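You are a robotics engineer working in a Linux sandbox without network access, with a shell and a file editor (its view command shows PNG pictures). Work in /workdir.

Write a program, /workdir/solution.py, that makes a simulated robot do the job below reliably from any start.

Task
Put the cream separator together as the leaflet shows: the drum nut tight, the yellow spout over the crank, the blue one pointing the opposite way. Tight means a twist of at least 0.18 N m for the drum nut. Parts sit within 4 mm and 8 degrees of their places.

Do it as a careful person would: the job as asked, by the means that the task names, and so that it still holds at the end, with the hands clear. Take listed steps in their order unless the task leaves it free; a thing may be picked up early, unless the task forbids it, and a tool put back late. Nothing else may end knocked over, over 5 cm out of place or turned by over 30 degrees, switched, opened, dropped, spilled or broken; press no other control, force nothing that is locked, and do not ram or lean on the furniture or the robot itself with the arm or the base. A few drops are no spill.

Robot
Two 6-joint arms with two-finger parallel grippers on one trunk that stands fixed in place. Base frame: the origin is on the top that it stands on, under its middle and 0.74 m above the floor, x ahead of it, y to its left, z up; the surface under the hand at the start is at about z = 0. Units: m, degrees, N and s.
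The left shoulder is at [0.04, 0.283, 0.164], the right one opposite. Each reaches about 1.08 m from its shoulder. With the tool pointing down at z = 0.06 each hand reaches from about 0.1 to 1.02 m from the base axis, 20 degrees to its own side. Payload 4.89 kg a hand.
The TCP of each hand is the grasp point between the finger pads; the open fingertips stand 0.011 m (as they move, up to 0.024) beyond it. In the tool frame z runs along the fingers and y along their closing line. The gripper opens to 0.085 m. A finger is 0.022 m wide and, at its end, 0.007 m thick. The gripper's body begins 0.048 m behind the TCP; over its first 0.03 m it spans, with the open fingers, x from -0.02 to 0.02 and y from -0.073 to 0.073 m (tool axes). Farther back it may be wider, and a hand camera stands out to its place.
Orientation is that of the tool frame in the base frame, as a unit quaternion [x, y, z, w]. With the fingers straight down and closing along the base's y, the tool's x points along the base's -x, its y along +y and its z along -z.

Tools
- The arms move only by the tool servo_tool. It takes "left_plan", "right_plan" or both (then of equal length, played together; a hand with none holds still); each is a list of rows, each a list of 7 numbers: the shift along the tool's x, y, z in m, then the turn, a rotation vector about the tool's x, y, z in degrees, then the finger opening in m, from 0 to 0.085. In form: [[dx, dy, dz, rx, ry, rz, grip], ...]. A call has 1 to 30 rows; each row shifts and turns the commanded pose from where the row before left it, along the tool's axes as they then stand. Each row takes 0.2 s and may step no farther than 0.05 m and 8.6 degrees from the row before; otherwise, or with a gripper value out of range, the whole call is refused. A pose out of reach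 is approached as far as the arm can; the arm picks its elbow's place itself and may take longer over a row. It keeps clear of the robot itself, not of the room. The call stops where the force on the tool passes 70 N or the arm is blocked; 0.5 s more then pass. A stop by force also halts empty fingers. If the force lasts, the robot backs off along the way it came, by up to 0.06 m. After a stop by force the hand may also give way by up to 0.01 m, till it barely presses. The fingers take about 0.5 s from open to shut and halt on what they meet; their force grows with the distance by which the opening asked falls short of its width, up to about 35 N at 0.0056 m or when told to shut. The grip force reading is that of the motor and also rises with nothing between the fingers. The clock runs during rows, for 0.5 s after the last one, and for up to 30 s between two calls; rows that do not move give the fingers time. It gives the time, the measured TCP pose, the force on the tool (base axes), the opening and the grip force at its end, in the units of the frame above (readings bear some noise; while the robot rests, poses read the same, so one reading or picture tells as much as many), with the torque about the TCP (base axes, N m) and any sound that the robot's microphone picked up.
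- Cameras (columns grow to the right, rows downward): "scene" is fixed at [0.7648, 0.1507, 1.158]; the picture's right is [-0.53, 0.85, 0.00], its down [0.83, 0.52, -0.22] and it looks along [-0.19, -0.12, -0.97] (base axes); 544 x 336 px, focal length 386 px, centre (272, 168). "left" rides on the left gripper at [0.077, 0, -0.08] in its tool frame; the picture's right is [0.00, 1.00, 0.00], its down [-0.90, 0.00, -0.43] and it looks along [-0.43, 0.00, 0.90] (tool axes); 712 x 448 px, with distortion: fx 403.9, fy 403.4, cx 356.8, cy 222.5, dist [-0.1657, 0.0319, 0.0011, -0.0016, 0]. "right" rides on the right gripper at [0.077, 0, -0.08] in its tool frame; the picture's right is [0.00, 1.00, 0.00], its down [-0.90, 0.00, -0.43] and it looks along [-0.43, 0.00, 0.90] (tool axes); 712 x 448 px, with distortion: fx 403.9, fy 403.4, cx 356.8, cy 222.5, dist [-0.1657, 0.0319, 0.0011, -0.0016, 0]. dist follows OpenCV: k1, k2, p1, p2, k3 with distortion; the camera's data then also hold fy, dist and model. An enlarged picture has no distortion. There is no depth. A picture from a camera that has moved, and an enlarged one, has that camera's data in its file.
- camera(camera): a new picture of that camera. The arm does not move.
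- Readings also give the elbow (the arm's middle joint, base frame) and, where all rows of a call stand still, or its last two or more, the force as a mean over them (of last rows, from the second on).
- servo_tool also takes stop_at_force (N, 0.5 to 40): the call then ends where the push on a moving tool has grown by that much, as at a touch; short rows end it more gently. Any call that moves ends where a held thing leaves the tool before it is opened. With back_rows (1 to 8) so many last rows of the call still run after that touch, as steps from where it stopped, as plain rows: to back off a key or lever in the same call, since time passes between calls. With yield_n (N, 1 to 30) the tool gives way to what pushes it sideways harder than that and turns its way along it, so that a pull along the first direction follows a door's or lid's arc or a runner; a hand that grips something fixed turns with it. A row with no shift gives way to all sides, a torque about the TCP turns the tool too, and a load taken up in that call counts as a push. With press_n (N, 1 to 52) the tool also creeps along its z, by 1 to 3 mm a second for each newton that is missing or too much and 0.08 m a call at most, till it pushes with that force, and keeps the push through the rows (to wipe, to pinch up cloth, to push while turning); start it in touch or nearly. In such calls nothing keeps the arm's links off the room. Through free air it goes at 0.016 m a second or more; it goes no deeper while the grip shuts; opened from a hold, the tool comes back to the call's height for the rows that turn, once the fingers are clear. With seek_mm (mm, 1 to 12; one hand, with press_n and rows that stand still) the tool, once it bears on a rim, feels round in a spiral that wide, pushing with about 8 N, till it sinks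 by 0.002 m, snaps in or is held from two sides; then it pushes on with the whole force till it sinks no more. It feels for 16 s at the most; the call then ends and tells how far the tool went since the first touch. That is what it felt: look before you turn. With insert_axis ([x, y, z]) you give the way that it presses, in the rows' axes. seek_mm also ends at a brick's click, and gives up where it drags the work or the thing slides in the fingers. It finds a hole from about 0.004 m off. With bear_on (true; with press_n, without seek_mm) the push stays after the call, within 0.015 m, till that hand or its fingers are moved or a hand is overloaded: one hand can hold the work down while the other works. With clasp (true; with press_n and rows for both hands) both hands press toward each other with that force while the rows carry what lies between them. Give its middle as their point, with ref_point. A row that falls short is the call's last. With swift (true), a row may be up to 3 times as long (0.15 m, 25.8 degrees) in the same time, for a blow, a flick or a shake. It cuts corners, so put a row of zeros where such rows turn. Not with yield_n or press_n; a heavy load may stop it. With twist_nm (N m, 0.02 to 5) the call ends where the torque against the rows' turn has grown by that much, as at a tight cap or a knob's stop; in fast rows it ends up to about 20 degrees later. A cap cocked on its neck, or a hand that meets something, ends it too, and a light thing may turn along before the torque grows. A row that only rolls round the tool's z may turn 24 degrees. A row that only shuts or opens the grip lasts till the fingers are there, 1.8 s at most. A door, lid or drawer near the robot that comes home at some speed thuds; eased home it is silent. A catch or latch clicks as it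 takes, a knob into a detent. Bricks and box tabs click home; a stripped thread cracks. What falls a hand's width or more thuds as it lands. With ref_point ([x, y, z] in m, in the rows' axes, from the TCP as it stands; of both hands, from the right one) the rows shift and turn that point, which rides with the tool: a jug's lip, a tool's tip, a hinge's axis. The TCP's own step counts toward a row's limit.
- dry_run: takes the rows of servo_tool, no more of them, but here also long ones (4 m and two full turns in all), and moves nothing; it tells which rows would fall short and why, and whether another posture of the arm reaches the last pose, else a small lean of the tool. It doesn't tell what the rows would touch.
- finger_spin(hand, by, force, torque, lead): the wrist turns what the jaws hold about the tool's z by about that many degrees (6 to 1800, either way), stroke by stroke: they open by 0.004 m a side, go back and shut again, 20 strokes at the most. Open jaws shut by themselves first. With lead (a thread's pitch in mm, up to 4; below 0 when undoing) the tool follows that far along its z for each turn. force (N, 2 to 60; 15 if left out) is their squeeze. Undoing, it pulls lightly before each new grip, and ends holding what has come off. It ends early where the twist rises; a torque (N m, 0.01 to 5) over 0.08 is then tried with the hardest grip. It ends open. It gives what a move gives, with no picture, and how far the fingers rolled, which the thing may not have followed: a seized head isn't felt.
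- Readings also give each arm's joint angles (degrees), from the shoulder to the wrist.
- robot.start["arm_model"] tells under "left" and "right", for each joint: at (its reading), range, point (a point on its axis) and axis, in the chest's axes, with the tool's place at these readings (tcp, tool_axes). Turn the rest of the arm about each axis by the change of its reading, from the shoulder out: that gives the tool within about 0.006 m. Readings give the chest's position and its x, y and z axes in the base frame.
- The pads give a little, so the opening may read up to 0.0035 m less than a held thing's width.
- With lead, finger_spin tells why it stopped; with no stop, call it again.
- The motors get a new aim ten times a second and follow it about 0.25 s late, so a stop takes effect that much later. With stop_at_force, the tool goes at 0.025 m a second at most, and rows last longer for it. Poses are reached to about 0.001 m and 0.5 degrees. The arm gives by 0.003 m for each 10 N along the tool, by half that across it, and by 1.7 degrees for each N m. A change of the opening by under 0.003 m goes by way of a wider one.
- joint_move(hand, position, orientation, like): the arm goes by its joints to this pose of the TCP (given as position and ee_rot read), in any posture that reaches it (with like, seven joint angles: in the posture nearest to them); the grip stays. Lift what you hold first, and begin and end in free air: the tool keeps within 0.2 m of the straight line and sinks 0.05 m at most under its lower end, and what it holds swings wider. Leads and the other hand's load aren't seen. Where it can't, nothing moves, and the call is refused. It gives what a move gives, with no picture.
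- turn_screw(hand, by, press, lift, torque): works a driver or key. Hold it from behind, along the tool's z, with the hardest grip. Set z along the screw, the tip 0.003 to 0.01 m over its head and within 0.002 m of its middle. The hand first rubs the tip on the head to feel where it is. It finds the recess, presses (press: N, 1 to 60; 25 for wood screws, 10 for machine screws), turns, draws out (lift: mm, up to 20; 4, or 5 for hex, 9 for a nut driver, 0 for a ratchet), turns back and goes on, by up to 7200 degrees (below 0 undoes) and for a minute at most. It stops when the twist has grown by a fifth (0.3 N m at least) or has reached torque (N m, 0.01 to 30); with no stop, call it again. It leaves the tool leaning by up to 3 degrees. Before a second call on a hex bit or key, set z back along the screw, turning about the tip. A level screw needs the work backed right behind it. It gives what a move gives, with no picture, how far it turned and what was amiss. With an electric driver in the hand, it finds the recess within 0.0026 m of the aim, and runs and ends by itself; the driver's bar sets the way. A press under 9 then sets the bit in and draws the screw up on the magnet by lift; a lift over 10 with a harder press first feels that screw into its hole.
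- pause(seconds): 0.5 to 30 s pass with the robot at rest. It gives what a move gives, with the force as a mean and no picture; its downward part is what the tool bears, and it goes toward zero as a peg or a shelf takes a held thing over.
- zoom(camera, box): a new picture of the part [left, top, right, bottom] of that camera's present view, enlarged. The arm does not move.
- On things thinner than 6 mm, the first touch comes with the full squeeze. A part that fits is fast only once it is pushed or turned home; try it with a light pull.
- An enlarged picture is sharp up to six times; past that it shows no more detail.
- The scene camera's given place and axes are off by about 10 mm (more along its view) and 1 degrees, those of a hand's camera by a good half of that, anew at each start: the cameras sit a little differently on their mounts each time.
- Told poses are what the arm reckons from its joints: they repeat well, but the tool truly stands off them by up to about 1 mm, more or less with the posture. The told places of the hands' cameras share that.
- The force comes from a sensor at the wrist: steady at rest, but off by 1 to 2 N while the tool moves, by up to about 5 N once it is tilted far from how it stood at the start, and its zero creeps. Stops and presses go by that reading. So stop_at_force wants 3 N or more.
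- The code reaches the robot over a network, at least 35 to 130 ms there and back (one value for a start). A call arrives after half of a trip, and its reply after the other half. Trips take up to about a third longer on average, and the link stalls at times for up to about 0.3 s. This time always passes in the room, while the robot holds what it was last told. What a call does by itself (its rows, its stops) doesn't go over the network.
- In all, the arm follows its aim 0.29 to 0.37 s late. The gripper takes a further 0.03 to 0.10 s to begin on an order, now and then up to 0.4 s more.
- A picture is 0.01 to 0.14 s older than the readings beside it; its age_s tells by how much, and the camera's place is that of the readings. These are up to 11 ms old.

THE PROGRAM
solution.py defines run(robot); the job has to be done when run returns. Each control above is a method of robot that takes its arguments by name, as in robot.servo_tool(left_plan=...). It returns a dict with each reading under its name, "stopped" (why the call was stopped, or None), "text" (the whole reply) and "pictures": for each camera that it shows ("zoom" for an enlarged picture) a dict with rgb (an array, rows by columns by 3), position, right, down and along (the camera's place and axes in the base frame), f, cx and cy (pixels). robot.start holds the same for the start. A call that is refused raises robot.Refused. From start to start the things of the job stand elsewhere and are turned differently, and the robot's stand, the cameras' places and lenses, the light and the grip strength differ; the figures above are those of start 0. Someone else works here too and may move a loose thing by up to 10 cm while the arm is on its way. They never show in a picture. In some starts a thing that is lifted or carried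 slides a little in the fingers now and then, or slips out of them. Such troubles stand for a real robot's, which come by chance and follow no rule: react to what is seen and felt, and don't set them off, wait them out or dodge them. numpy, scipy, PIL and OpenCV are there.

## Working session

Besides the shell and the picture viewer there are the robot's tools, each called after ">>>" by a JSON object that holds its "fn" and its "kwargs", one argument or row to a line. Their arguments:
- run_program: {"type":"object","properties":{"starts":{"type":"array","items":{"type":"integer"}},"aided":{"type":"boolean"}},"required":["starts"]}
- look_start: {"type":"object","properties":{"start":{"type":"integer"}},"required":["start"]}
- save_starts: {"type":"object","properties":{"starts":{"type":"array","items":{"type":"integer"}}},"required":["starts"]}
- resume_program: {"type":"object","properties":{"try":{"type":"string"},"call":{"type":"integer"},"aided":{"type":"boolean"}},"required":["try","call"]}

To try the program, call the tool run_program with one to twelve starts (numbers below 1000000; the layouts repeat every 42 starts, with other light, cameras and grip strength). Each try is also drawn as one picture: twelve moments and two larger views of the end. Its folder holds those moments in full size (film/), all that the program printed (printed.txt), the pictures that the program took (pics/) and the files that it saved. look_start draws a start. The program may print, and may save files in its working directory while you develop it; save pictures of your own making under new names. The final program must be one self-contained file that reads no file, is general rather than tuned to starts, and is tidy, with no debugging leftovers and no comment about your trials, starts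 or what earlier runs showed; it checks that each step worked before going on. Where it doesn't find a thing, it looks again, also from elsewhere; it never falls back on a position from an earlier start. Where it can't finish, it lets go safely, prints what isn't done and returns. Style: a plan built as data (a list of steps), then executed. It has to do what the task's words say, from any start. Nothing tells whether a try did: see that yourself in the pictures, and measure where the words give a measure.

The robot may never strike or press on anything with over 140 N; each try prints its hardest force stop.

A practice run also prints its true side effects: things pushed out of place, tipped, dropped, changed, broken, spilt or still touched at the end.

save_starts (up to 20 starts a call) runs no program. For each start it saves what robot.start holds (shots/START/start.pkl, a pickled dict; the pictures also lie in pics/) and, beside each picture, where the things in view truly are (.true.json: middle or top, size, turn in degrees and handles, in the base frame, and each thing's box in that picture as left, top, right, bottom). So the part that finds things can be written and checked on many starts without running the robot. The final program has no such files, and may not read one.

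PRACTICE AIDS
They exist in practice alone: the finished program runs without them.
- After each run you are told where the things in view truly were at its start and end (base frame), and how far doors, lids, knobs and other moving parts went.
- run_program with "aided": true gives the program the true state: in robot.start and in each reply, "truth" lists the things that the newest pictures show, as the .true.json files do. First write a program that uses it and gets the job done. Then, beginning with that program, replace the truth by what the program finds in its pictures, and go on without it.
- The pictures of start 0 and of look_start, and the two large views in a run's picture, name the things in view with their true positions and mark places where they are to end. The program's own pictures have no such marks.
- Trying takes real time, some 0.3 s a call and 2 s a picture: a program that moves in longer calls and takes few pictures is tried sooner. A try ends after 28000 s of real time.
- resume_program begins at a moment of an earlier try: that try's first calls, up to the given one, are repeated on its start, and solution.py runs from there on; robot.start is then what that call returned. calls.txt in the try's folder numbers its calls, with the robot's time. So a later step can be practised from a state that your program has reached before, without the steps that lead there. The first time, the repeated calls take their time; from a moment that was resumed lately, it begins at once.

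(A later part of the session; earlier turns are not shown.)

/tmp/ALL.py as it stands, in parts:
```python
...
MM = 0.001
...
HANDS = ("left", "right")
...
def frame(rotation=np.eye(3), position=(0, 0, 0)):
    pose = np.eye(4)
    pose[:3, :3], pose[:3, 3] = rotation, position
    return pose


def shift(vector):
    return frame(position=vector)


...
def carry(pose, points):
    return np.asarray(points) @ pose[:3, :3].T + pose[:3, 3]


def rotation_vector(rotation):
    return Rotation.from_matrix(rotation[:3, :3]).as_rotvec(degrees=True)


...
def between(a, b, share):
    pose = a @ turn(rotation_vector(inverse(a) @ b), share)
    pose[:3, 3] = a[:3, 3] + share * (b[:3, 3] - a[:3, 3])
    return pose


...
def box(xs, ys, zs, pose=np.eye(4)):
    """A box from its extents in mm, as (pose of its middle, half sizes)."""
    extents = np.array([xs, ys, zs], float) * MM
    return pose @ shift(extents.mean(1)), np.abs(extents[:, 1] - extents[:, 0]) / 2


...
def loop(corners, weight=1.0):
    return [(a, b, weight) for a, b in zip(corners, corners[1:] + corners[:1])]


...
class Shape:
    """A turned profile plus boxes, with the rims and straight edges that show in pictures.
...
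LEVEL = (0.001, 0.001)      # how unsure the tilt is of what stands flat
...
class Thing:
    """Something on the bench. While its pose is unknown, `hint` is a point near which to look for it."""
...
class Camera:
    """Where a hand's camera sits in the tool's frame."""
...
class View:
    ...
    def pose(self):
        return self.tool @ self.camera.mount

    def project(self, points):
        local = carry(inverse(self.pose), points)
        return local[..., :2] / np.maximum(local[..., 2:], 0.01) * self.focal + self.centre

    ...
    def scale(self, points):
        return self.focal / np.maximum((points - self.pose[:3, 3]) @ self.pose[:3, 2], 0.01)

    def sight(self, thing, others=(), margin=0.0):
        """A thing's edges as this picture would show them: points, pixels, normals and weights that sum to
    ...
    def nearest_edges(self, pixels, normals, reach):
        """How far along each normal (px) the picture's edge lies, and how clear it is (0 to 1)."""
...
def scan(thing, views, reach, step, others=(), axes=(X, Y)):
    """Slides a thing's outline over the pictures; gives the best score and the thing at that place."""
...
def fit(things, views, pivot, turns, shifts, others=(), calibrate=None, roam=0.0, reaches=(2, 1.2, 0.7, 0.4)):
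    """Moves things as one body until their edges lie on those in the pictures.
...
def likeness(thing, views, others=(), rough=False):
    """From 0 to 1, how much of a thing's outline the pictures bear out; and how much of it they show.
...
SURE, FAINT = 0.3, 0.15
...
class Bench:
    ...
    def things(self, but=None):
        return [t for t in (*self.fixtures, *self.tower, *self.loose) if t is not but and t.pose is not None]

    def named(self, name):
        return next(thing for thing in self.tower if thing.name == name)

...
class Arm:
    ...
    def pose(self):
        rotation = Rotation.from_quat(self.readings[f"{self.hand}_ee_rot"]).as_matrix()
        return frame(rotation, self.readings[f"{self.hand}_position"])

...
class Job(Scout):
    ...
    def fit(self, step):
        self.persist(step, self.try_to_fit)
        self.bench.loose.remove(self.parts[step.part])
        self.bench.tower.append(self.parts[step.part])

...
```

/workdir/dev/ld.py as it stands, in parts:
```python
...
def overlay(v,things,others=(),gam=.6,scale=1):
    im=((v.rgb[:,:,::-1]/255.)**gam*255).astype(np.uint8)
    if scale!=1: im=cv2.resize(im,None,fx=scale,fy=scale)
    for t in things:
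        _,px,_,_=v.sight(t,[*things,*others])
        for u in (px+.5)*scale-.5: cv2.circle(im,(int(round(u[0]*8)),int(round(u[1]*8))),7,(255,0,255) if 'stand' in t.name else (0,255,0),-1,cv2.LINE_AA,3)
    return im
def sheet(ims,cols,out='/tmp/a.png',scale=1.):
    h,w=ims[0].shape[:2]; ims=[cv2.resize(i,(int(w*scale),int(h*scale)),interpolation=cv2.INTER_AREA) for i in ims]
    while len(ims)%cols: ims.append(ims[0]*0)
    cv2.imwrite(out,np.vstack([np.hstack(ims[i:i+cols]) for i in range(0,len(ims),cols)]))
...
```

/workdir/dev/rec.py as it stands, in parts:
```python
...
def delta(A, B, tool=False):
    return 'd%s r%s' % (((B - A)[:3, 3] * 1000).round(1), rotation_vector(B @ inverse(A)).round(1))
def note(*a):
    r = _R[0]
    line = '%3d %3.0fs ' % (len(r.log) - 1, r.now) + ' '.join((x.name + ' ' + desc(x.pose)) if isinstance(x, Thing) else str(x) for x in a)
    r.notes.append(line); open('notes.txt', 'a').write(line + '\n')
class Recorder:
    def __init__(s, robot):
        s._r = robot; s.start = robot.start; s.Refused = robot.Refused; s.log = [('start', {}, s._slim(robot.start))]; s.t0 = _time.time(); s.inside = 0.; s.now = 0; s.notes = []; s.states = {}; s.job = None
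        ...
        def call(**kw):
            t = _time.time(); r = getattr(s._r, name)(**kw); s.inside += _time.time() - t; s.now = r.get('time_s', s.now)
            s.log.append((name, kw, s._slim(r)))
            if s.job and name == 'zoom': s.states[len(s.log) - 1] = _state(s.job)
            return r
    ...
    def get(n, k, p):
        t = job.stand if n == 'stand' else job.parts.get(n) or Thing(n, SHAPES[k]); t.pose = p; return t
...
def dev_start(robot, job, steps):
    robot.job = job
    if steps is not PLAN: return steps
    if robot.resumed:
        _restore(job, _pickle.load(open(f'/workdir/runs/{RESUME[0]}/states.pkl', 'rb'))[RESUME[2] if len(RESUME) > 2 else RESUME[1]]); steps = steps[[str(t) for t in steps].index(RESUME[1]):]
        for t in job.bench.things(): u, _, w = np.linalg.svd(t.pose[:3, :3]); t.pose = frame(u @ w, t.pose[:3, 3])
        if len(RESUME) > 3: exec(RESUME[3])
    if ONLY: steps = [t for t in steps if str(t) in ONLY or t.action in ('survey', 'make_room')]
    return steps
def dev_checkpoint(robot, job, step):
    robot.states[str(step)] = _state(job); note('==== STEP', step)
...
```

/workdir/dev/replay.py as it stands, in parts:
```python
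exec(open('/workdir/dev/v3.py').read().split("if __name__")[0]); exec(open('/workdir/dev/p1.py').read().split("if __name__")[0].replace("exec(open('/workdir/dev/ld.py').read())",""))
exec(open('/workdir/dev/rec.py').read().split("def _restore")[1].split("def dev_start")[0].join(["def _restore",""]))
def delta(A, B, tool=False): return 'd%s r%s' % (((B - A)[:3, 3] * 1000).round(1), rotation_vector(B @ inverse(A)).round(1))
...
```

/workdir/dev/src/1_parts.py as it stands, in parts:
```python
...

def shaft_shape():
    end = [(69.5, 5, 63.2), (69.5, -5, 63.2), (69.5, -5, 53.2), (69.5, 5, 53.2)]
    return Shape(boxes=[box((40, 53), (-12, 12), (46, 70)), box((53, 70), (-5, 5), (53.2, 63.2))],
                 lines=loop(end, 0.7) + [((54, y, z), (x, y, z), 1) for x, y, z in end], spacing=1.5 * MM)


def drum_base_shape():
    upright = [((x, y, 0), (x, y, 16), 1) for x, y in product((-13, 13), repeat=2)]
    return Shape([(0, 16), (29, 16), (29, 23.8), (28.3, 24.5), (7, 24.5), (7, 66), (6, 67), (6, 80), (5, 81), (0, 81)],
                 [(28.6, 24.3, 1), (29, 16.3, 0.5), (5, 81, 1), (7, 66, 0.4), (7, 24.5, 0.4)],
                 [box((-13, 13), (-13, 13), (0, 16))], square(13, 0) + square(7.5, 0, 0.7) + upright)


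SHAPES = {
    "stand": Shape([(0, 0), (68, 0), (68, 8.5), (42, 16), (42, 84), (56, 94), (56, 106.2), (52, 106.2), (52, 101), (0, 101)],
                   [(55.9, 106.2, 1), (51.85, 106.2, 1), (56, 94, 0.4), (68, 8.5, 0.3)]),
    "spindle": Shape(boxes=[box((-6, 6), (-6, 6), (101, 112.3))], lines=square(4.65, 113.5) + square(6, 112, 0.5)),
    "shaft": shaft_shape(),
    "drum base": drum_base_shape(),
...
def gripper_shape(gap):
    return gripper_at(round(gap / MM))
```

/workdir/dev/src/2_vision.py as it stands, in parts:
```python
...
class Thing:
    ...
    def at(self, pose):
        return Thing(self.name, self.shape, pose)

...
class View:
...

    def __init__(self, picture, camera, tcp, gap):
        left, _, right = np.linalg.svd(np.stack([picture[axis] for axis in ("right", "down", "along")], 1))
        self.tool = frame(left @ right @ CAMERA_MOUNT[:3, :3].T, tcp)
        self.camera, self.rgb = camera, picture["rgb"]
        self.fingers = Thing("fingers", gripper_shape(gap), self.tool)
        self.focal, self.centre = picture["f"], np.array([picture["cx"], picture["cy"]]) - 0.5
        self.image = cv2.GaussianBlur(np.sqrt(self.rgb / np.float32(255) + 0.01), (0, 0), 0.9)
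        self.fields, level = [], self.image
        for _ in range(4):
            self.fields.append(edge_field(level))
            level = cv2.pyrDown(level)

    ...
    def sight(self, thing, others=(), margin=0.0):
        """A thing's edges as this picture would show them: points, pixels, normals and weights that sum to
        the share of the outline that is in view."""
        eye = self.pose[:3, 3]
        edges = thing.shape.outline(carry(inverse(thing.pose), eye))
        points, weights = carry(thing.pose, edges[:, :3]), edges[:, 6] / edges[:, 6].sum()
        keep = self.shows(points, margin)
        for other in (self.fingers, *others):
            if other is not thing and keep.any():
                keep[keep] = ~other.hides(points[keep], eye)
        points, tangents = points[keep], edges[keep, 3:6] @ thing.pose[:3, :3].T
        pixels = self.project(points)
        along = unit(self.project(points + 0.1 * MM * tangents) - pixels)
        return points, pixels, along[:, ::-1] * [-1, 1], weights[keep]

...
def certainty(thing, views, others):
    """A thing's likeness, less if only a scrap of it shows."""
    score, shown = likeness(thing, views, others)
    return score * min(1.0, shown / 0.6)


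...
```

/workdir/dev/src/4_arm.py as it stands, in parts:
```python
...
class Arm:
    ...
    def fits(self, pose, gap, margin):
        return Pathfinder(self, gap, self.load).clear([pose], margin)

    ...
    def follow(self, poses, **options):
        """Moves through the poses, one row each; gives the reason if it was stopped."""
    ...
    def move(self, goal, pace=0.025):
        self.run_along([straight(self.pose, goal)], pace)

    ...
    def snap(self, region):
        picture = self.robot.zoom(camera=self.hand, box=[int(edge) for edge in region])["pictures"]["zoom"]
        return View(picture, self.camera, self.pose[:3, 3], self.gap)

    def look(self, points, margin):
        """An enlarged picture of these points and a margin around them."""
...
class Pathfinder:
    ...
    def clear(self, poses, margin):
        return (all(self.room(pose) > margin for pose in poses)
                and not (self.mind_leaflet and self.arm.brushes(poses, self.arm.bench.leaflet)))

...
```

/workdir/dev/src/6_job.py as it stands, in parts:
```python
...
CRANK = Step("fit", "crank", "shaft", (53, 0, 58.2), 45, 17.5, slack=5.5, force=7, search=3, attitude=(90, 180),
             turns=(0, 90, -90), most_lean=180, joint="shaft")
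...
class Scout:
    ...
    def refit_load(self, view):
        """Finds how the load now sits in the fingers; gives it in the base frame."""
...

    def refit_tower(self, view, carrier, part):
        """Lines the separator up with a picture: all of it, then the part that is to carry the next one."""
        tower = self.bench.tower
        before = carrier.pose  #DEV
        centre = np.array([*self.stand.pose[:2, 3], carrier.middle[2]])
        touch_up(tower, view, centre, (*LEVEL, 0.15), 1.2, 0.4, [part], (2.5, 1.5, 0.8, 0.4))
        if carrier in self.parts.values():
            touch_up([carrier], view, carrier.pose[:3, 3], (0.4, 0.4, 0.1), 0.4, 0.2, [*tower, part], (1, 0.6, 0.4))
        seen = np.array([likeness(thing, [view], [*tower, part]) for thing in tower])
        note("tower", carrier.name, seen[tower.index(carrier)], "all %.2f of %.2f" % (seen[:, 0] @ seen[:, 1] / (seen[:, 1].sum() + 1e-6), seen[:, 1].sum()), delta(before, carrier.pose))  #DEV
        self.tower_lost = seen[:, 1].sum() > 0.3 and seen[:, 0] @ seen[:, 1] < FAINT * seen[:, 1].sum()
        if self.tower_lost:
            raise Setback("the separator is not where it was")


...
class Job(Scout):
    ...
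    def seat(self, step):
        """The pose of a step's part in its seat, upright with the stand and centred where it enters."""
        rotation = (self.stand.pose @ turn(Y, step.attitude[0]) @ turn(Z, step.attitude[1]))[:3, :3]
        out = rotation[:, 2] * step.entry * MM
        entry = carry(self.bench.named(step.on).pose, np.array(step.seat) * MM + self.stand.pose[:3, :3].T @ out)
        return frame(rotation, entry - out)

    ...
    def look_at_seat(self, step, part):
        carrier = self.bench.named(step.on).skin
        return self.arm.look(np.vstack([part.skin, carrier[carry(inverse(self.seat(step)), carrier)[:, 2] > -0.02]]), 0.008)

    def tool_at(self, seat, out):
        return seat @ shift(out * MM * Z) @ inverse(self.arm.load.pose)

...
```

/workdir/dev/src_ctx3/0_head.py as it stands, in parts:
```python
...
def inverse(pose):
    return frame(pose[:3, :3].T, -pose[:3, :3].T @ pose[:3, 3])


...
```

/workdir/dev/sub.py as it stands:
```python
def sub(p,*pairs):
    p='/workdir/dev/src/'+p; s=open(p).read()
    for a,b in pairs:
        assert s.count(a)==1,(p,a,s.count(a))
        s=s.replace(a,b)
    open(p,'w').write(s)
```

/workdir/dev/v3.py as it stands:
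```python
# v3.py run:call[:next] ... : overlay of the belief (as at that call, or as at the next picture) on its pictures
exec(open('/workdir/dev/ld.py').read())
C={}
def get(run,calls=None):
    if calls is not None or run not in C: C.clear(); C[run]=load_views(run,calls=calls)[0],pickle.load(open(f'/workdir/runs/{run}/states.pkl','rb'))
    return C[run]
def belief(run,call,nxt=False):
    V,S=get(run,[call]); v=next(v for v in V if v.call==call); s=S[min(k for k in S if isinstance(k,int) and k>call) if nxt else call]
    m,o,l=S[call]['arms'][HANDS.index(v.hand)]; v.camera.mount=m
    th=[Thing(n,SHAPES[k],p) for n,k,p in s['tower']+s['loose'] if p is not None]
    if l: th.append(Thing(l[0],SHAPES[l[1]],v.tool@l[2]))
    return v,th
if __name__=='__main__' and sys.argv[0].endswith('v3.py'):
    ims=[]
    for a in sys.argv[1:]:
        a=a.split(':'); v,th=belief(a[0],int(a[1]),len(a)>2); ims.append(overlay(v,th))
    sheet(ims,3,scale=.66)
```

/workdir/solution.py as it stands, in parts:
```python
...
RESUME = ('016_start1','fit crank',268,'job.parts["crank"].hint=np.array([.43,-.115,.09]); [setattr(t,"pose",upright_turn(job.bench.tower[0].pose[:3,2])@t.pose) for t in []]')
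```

```bash
cd /workdir; cat > dev/c2.py <<'E'
exec(open('/workdir/dev/v3.py').read().split("if __name__")[0])
P=dict(h=5,e=3.8,x1=68.8,x2=70)
def shape(p):
    g=type('p',(),p); ring=lambda x,h:[(x,y*h,58.2+z*h) for y,z in ((1,1),(-1,1),(-1,-1),(1,-1))]
    return Shape(boxes=[box((40,53),(-12,12),(46,70)),box((53,g.x1),(-g.h,g.h),(58.2-g.h,58.2+g.h))],lines=loop(ring(g.x1,g.h))+loop(ring(g.x2,g.e),.7)+[(a,b,.6) for a,b in zip(ring(54,g.h),ring(g.x1,g.h))],spacing=1*MM)
G=[('016_start1',(264,)),('017_start1',(203,237)),('017_start1',(140,)),('017_start1',(65,)),('015_start8',(245,)),('015_start0',(328,)),('016_start6',(334,)),('018_start7',(312,)),('018_start14',(303,))]
groups=[]
for run,cs in G:
    vs=[]
    for c in cs:
        v,th=belief(run,c); v.camera=Camera(v.camera.mount.copy()); vs.append(v)
    t=[t for t in th if t.name=='shaft'][0]; u,_,w=np.linalg.svd(t.pose[:3,:3]); groups.append([vs,frame(u@w,t.pose[:3,3]),[o for o in th if o.name!='shaft' and (o.name!='crank' or c in (245,328,334,312,303))],t.pose])
def score(p,keep=False,reaches=(.6,.4),sc=0):
    sh=shape(p); tot=[]
    for g in groups:
        t=Thing('shaft',sh,g[1])
        if sc: t=scan(t,g[0],3*MM,.5*MM,g[2],axes=(t.pose[:3,1],Z))[1]
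        fit([t],g[0],t.pose@shift([.068,0,.058]),(*LEVEL,.2),(.5,2,2),g[2],reaches=reaches)
        if keep: g[1]=t.pose
        s=[0]
        for v in g[0]:
            pts,px,n,w=v.sight(t,g[2])
            if len(pts): o,c=v.nearest_edges(px,n,4); s.append((w*c*np.exp(-(o/(0.2*MM*v.scale(pts)))**2)).sum())
        tot.append(np.sum(s))
    return np.array(tot)
print(score(P,True,(1,.7,.4),1))
for step in (.3,.2,.1):
    for k in ('h','e','x1'): P[k]=round(max((P[k]-step,P[k],P[k]+step),key=lambda x:score({**P,k:x}).sum()),2)
    print(P,score(P,True))
sh=shape(P); ims=[]
for g in groups:
    t=Thing('c',sh,g[1]); v=g[0][0]; print((inverse(g[3])@g[1])[:3,3]*1000,np.array(likeness(t,g[0],g[2])))
    im=overlay(v,[t],g[2],gam=.5,scale=2); p=v.project(carry(t.pose,[.064,0,.058]))*2; x,y=int(np.clip(p[0]-140,0,1424-280)),int(np.clip(p[1]-140,0,898-280)); ims.append(im[y:y+280,x:x+280])
sheet(ims,5)
E
python3 dev/c2.py; sed -n '1,3p;42,46p' runs/017_start1/calls.txt; tail -1 runs/017_start1/calls.txt
```

```text
[0.56 0.88 0.53 0.21 0.61 0.57 0.   0.57 0.  ]
{'h': 5, 'e': 3.5, 'x1': 68.5, 'x2': 70} [0.73 0.98 0.65 0.23 0.76 0.63 0.   0.68 0.  ]
{'h': 5.2, 'e': 3.5, 'x1': 68.5, 'x2': 70} [0.78 1.2  0.79 0.26 0.75 0.57 0.   0.57 0.  ]
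{'h': 5.1, 'e': 3.5, 'x1': 68.4, 'x2': 70} [0.84 1.16 0.78 0.24 0.78 0.63 0.   0.72 0.  ]
[ 1.15 -0.18 -0.17] [0.76 1.  ]
[ 1.37 -0.08  0.05] [0.69 2.  ]
[0.8  0.31 2.64] [0.79 1.  ]
[-0.06  2.77 -1.25] [0.08 1.  ]
[ 0.46  1.26 -1.09] [0.55 1.  ]
[ 0.28  1.05 -1.55] [0.5 1. ]
[-0.02 -3.02 -3.  ] [0. 0.]
[ 0.06 -0.93 -1.52] [0.66 0.81]
[-0. -3. -3.] [0. 0.]
1 3.8 s servo_tool
2 6.1 s servo_tool
3 6.2 s zoom
42 115.0 s servo_tool
43 118.6 s servo_tool
44 118.7 s zoom
45 120.3 s servo_tool
46 121.5 s servo_tool
524 1415.4 s zoom
```

View /tmp/a.png

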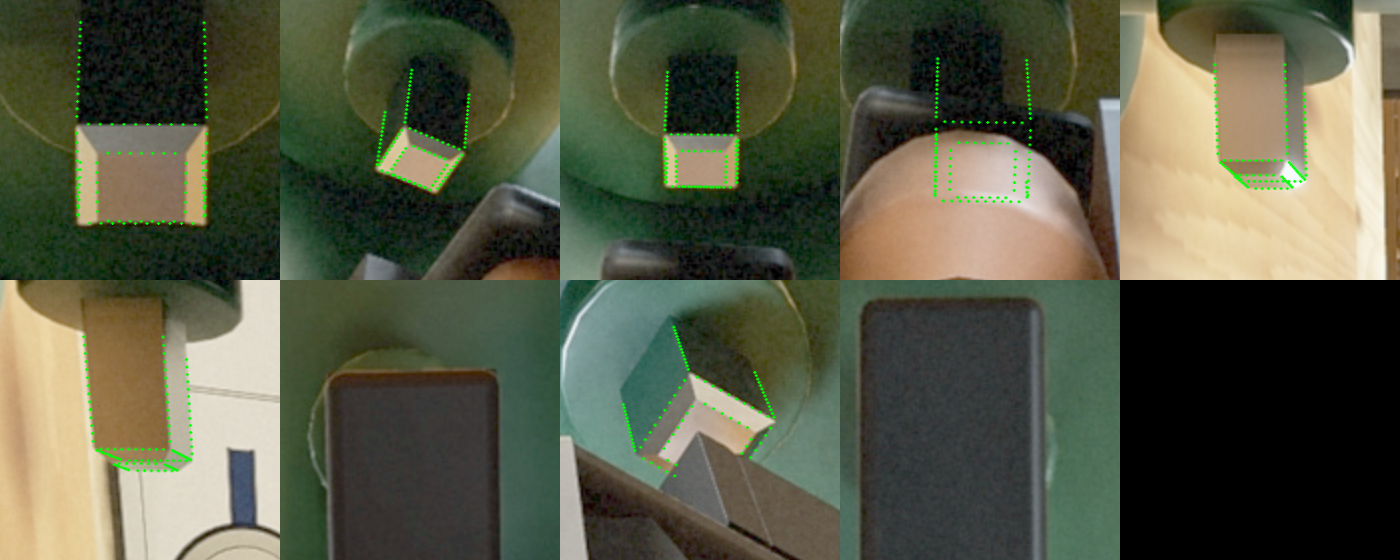

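```bash
cd /workdir; python3 - <<'E'
exec(open('dev/sub.py').read())
s=open('dev/src/1_parts.py').read(); a=s.index('def shaft_shape'); b=s.index('def drum_base_shape')
s=s[:a]+'''def shaft_shape():
    section = lambda x, half: [(x, y * half, 58.2 + z * half) for y, z in ((1, 1), (-1, 1), (-1, -1), (1, -1))]
    lines = loop(section(68.5, 5)) + loop(section(70, 3.5), 0.7) + list(zip(section(54, 5), section(68.5, 5), [0.8] * 4))
    return Shape(boxes=[box((40, 53), (-12, 12), (46, 70)), box((53, 68.7), (-5, 5), (53.2, 63.2))], lines=lines, spacing=1.2 * MM)


'''+s[b:]
open('dev/src/1_parts.py','w').write(s)
sub('6_job.py',('''    def refit_tower(self, view, carrier, part):''','''    def sight_shaft(self):
        """Looks at the shaft past either side of the load, to find it as the arm in this posture sees it."""
        arm, shaft, views = self.arm, self.bench.named("shaft"), []
        middle, others = arm.pose, self.bench.things(but=shaft)
        for aside in (-0.026, 0.026):
            if arm.fits(pose := middle @ shift(aside * Y), arm.gap, 2 * MM):
                arm.move(pose)
                views.append(arm.look(shaft.skin, 0.01))
                views[-1].load = arm.load.at(arm.pose @ arm.load.pose)
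        arm.move(middle)
        guess = scan(shaft.at(self.stand.pose), views, 4 * MM, 0.5 * MM, others, axes=(shaft.pose[:3, 1], Z))[1]
        fit([guess], views, guess.pose, (*LEVEL, 0.01), (1, 2, 2), others, reaches=(1, 0.7, 0.4))
        note("shaft", np.array(likeness(guess, views, others)), delta(np.eye(4), inverse(self.stand.pose) @ guess.pose))  #DEV
        if certainty(guess, views, others) > SURE:
            shaft.pose = guess.pose

    def refit_tower(self, view, carrier, part):'''))
sub('6_job.py',("                views[-1].load = arm.load.at(arm.pose @ arm.load.pose)\n",""))
sub('2_vision.py',("def __init__(self, picture, camera, tcp, gap):","def __init__(self, picture, camera, tcp, gap, load=None):"),
('''        self.fingers = Thing("fingers", gripper_shape(gap), self.tool)
''','''        self.in_front = [Thing("fingers", gripper_shape(gap), self.tool), *([load.at(self.tool @ load.pose)] if load else [])]
'''),('''        for other in (self.fingers, *others):
            if other is not thing and keep.any():''','''        for other in (*self.in_front, *others):
            if other.name != thing.name or other in others and other is not thing:
                if keep.any():'''))
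sub('2_vision.py',('''            if other.name != thing.name or other in others and other is not thing:
                if keep.any():''','''            if other.name != thing.name and keep.any():'''))
sub('4_arm.py',("self.camera, self.pose[:3, 3], self.gap)","self.camera, self.pose[:3, 3], self.gap, self.load)"))
E
grep -n "\.fingers\|'peg'\|\"peg\"" dev/src/*.py dev/*.py | head
cat > dev/x1.py <<'E'
arm=job.arm; S=_pickle.load(open(f'/workdir/runs/{RESUME[0]}/states.pkl','rb'))[RESUME[2]]; l=S['arms'][HANDS.index(arm.hand)][2]
arm.load=Thing(l[0],SHAPES[l[1]],l[2]); arm.opening=0.; arm.spread=.032; arm.least_gap=.01
def X_(job,arm):
    step=CRANK; F=lambda: np.array(arm.readings[arm.hand+'_contact_force'])
    def load():
        try: job.refit_load(job.look_at_seat(step,arm.load.at(arm.pose@arm.load.pose)))
        except Setback as e: note(e)
    load(); arm.move(job.tool_at(job.seat(step),45)); job.sight_shaft(); seat=job.seat(step)
    def where(): o=inverse(seat)@arm.pose@arm.load.pose; return o[:3,3]*1000,rotation_vector(o)
    def rows(goal,pace):
        P=[between(arm.pose,goal,s) for s in np.linspace(0,1,int(np.linalg.norm((goal-arm.pose)[:3,3])/pace)+2)[1:]]; return P+P[-1:]*2
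    way=lambda: (arm.pose[:3,:3].T@-seat[:3,2]).tolist()
    strategies={
     'feel4': lambda s: arm.follow(rows(job.tool_at(s,11),.6*MM),stop_at_force=4),
     'yield': lambda s: arm.follow(rows(job.tool_at(s,11),.6*MM),stop_at_force=5,yield_n=1.5),
     'press+yield': lambda s: arm.call('servo_tool',**{arm.hand+'_plan':[[0]*7]*15},press_n=4,yield_n=1.5,insert_axis=way()),
     'seek': lambda s: arm.call('servo_tool',**{arm.hand+'_plan':[[0]*7]*3},press_n=4,seek_mm=3,insert_axis=way())}
    L0=arm.load.pose
    for name,dx,dy in EXP:
        s=seat@shift([dx*MM,dy*MM,0]); arm.move(job.tool_at(s,20),.012); f0=F(); t0=robot.now
        try: st=strategies[name](s)
        except Setback as e: note(name,e); continue
        note('TRY',name,dx,dy,'->',*where(),'dF',seat[:3,:3].T@(F()-f0),'%.1fs'%(robot.now-t0),str(st)[:200])
        arm.move(shift(seat[:3,2]*(24-where()[0][2])*MM)@arm.pose,.006); load()
X_=type(X_)(X_.__code__,{**globals(),**locals()})
X_(job,arm)
steps.clear()
E
cat > dev/exp.txt <<'E'
EXP=[('feel4',0,0),('feel4',1.2,0),('feel4',-1.2,0),('feel4',0,1.2),('feel4',0,-1.2),('yield',0,1.8),('yield',-1.8,0),('press+yield',0,1.8),('press+yield',-1.8,0),('seek',0,2.5),('seek',-2.5,0)]
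E
python3 - <<'E'
p='/workdir/dev/rec.py'; s=open(p).read()
s=s.replace("        if len(RESUME) > 3: exec(RESUME[3])\n","        if len(RESUME) > 3: G = {**globals(), **locals()}; exec(RESUME[3], G); return steps if not G.get('STOP') else _stop()\n").replace("def dev_checkpoint","def _stop(): raise SystemError('experiment over')\ndef dev_checkpoint")
open(p,'w').write(s)
p='/workdir/dev/x1.py'; s=open(p).read()
s=s.replace("X_=type(X_)(X_.__code__,{**globals(),**locals()})\n","").replace("steps.clear()","STOP=1")
open(p,'w').write(s)
E
dev/build.sh dev "" "('017_start1','fit crank',43,'exec(open(\"/workdir/dev/exp.txt\").read()); exec(open(\"/workdir/dev/x1.py\").read())')"; python3 -c "import solution"; sed -n '307,310p' runs/017_start1/calls.txt
```

```text
dev/src/6_job.py:160:                self.bench.fixtures.append(Thing("peg", PEG, shift([*part.pose[:2, 3], BOARD_TOP])))
dev/e2.py:42:        b.fingers(h, 0); b.show(h, name + ' grip')
dev/e2.py:48:        b.fingers(h, op)
dev/p1.py:32:        if p.kind=='disc': b.fixtures.append(Thing('peg',PEG,shift([*c[:2],.014])))
dev/s1.py:12:        if ok and part.kind=='disc' and part.pose[2,3]>BOARD_TOP+PEG_LIFT/2: job.bench.fixtures.append(Thing("peg", PEG, shift([*part.pose[:2, 3], BOARD_TOP])))
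dev/t5.py:13:        v.tool=inverse(H)@v.tool; v.fingers.pose=v.tool
dev/t7.py:6:    v.tool=inverse(H)@v.tool; v.fingers.pose=v.tool
307 924.1 s servo_tool
308 926.2 s servo_tool
309 926.4 s zoom
310 928.0 s servo_tool
```

```bash
cd /workdir; ls; ls dev; cat dev/exp.txt; cat dev/x1.py; cat dev/build.sh; wc -l dev/src/*
```

```text
dev
pics
runs
shots
solution.py
start0
tab.py
all.sh
build.sh
c1.py
c2.py
cal0.py
cal005.npy
cal1.py
cal2.py
e1.py
e2.py
e3.py
e4.py
e5.py
exp.txt
g1.py
g2.py
g3.py
g4.py
g5.py
geo.py
ld.py
lib0.py
m.py
mont.py
near.py
p1.py
p1b.py
p2.py
p3.py
rec.py
replay.py
runs.txt
s0.py
s1.py
src
src_ctx3
sub.py
t1.py
t2.py
t3.py
t4.py
t5.py
t6.py
t7.py
t8.py
t9.py
t_kin.py
v.py
v2.py
v3.py
x1.py
EXP=[('feel4',0,0),('feel4',1.2,0),('feel4',-1.2,0),('feel4',0,1.2),('feel4',0,-1.2),('yield',0,1.8),('yield',-1.8,0),('press+yield',0,1.8),('press+yield',-1.8,0),('seek',0,2.5),('seek',-2.5,0)]
arm=job.arm; S=_pickle.load(open(f'/workdir/runs/{RESUME[0]}/states.pkl','rb'))[RESUME[2]]; l=S['arms'][HANDS.index(arm.hand)][2]
arm.load=Thing(l[0],SHAPES[l[1]],l[2]); arm.opening=0.; arm.spread=.032; arm.least_gap=.01
def X_(job,arm):
    step=CRANK; F=lambda: np.array(arm.readings[arm.hand+'_contact_force'])
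    def load():
        try: job.refit_load(job.look_at_seat(step,arm.load.at(arm.pose@arm.load.pose)))
        except Setback as e: note(e)
    load(); arm.move(job.tool_at(job.seat(step),45)); job.sight_shaft(); seat=job.seat(step)
    def where(): o=inverse(seat)@arm.pose@arm.load.pose; return o[:3,3]*1000,rotation_vector(o)
    def rows(goal,pace):
        P=[between(arm.pose,goal,s) for s in np.linspace(0,1,int(np.linalg.norm((goal-arm.pose)[:3,3])/pace)+2)[1:]]; return P+P[-1:]*2
    way=lambda: (arm.pose[:3,:3].T@-seat[:3,2]).tolist()
    strategies={
     'feel4': lambda s: arm.follow(rows(job.tool_at(s,11),.6*MM),stop_at_force=4),
     'yield': lambda s: arm.follow(rows(job.tool_at(s,11),.6*MM),stop_at_force=5,yield_n=1.5),
     'press+yield': lambda s: arm.call('servo_tool',**{arm.hand+'_plan':[[0]*7]*15},press_n=4,yield_n=1.5,insert_axis=way()),
     'seek': lambda s: arm.call('servo_tool',**{arm.hand+'_plan':[[0]*7]*3},press_n=4,seek_mm=3,insert_axis=way())}
    L0=arm.load.pose
    for name,dx,dy in EXP:
        s=seat@shift([dx*MM,dy*MM,0]); arm.move(job.tool_at(s,20),.012); f0=F(); t0=robot.now
        try: st=strategies[name](s)
        except Setback as e: note(name,e); continue
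        note('TRY',name,dx,dy,'->',*where(),'dF',seat[:3,:3].T@(F()-f0),'%.1fs'%(robot.now-t0),str(st)[:200])
        arm.move(shift(seat[:3,2]*(24-where()[0][2])*MM)@arm.pose,.006); load()
X_(job,arm)
STOP=1
#!/bin/bash
# build.sh [final] | build.sh dev "ONLY list" "RESUME tuple"
cd /workdir
python3 - "$@" <<'P'
import sys,glob
src='\n\n\n'.join(open(f).read().strip('\n') for f in sorted(glob.glob('dev/src/*.py')))+'\n'
a=sys.argv[1:]+['','','']
if a[0]=='final':
    src=''.join(l for l in src.splitlines(True) if '#DEV' not in l)
else:
    src+=open('dev/rec.py').read()+'ONLY = %s\nRESUME = %s\n'%(a[1] or None,a[2] or None)
open('solution.py','w').write(src)
P
   85 dev/src/0_head.py
  222 dev/src/1_parts.py
  251 dev/src/2_vision.py
  227 dev/src/3_bench.py
  282 dev/src/4_arm.py
  187 dev/src/5_grips.py
  631 dev/src/6_job.py
 1885 total
```

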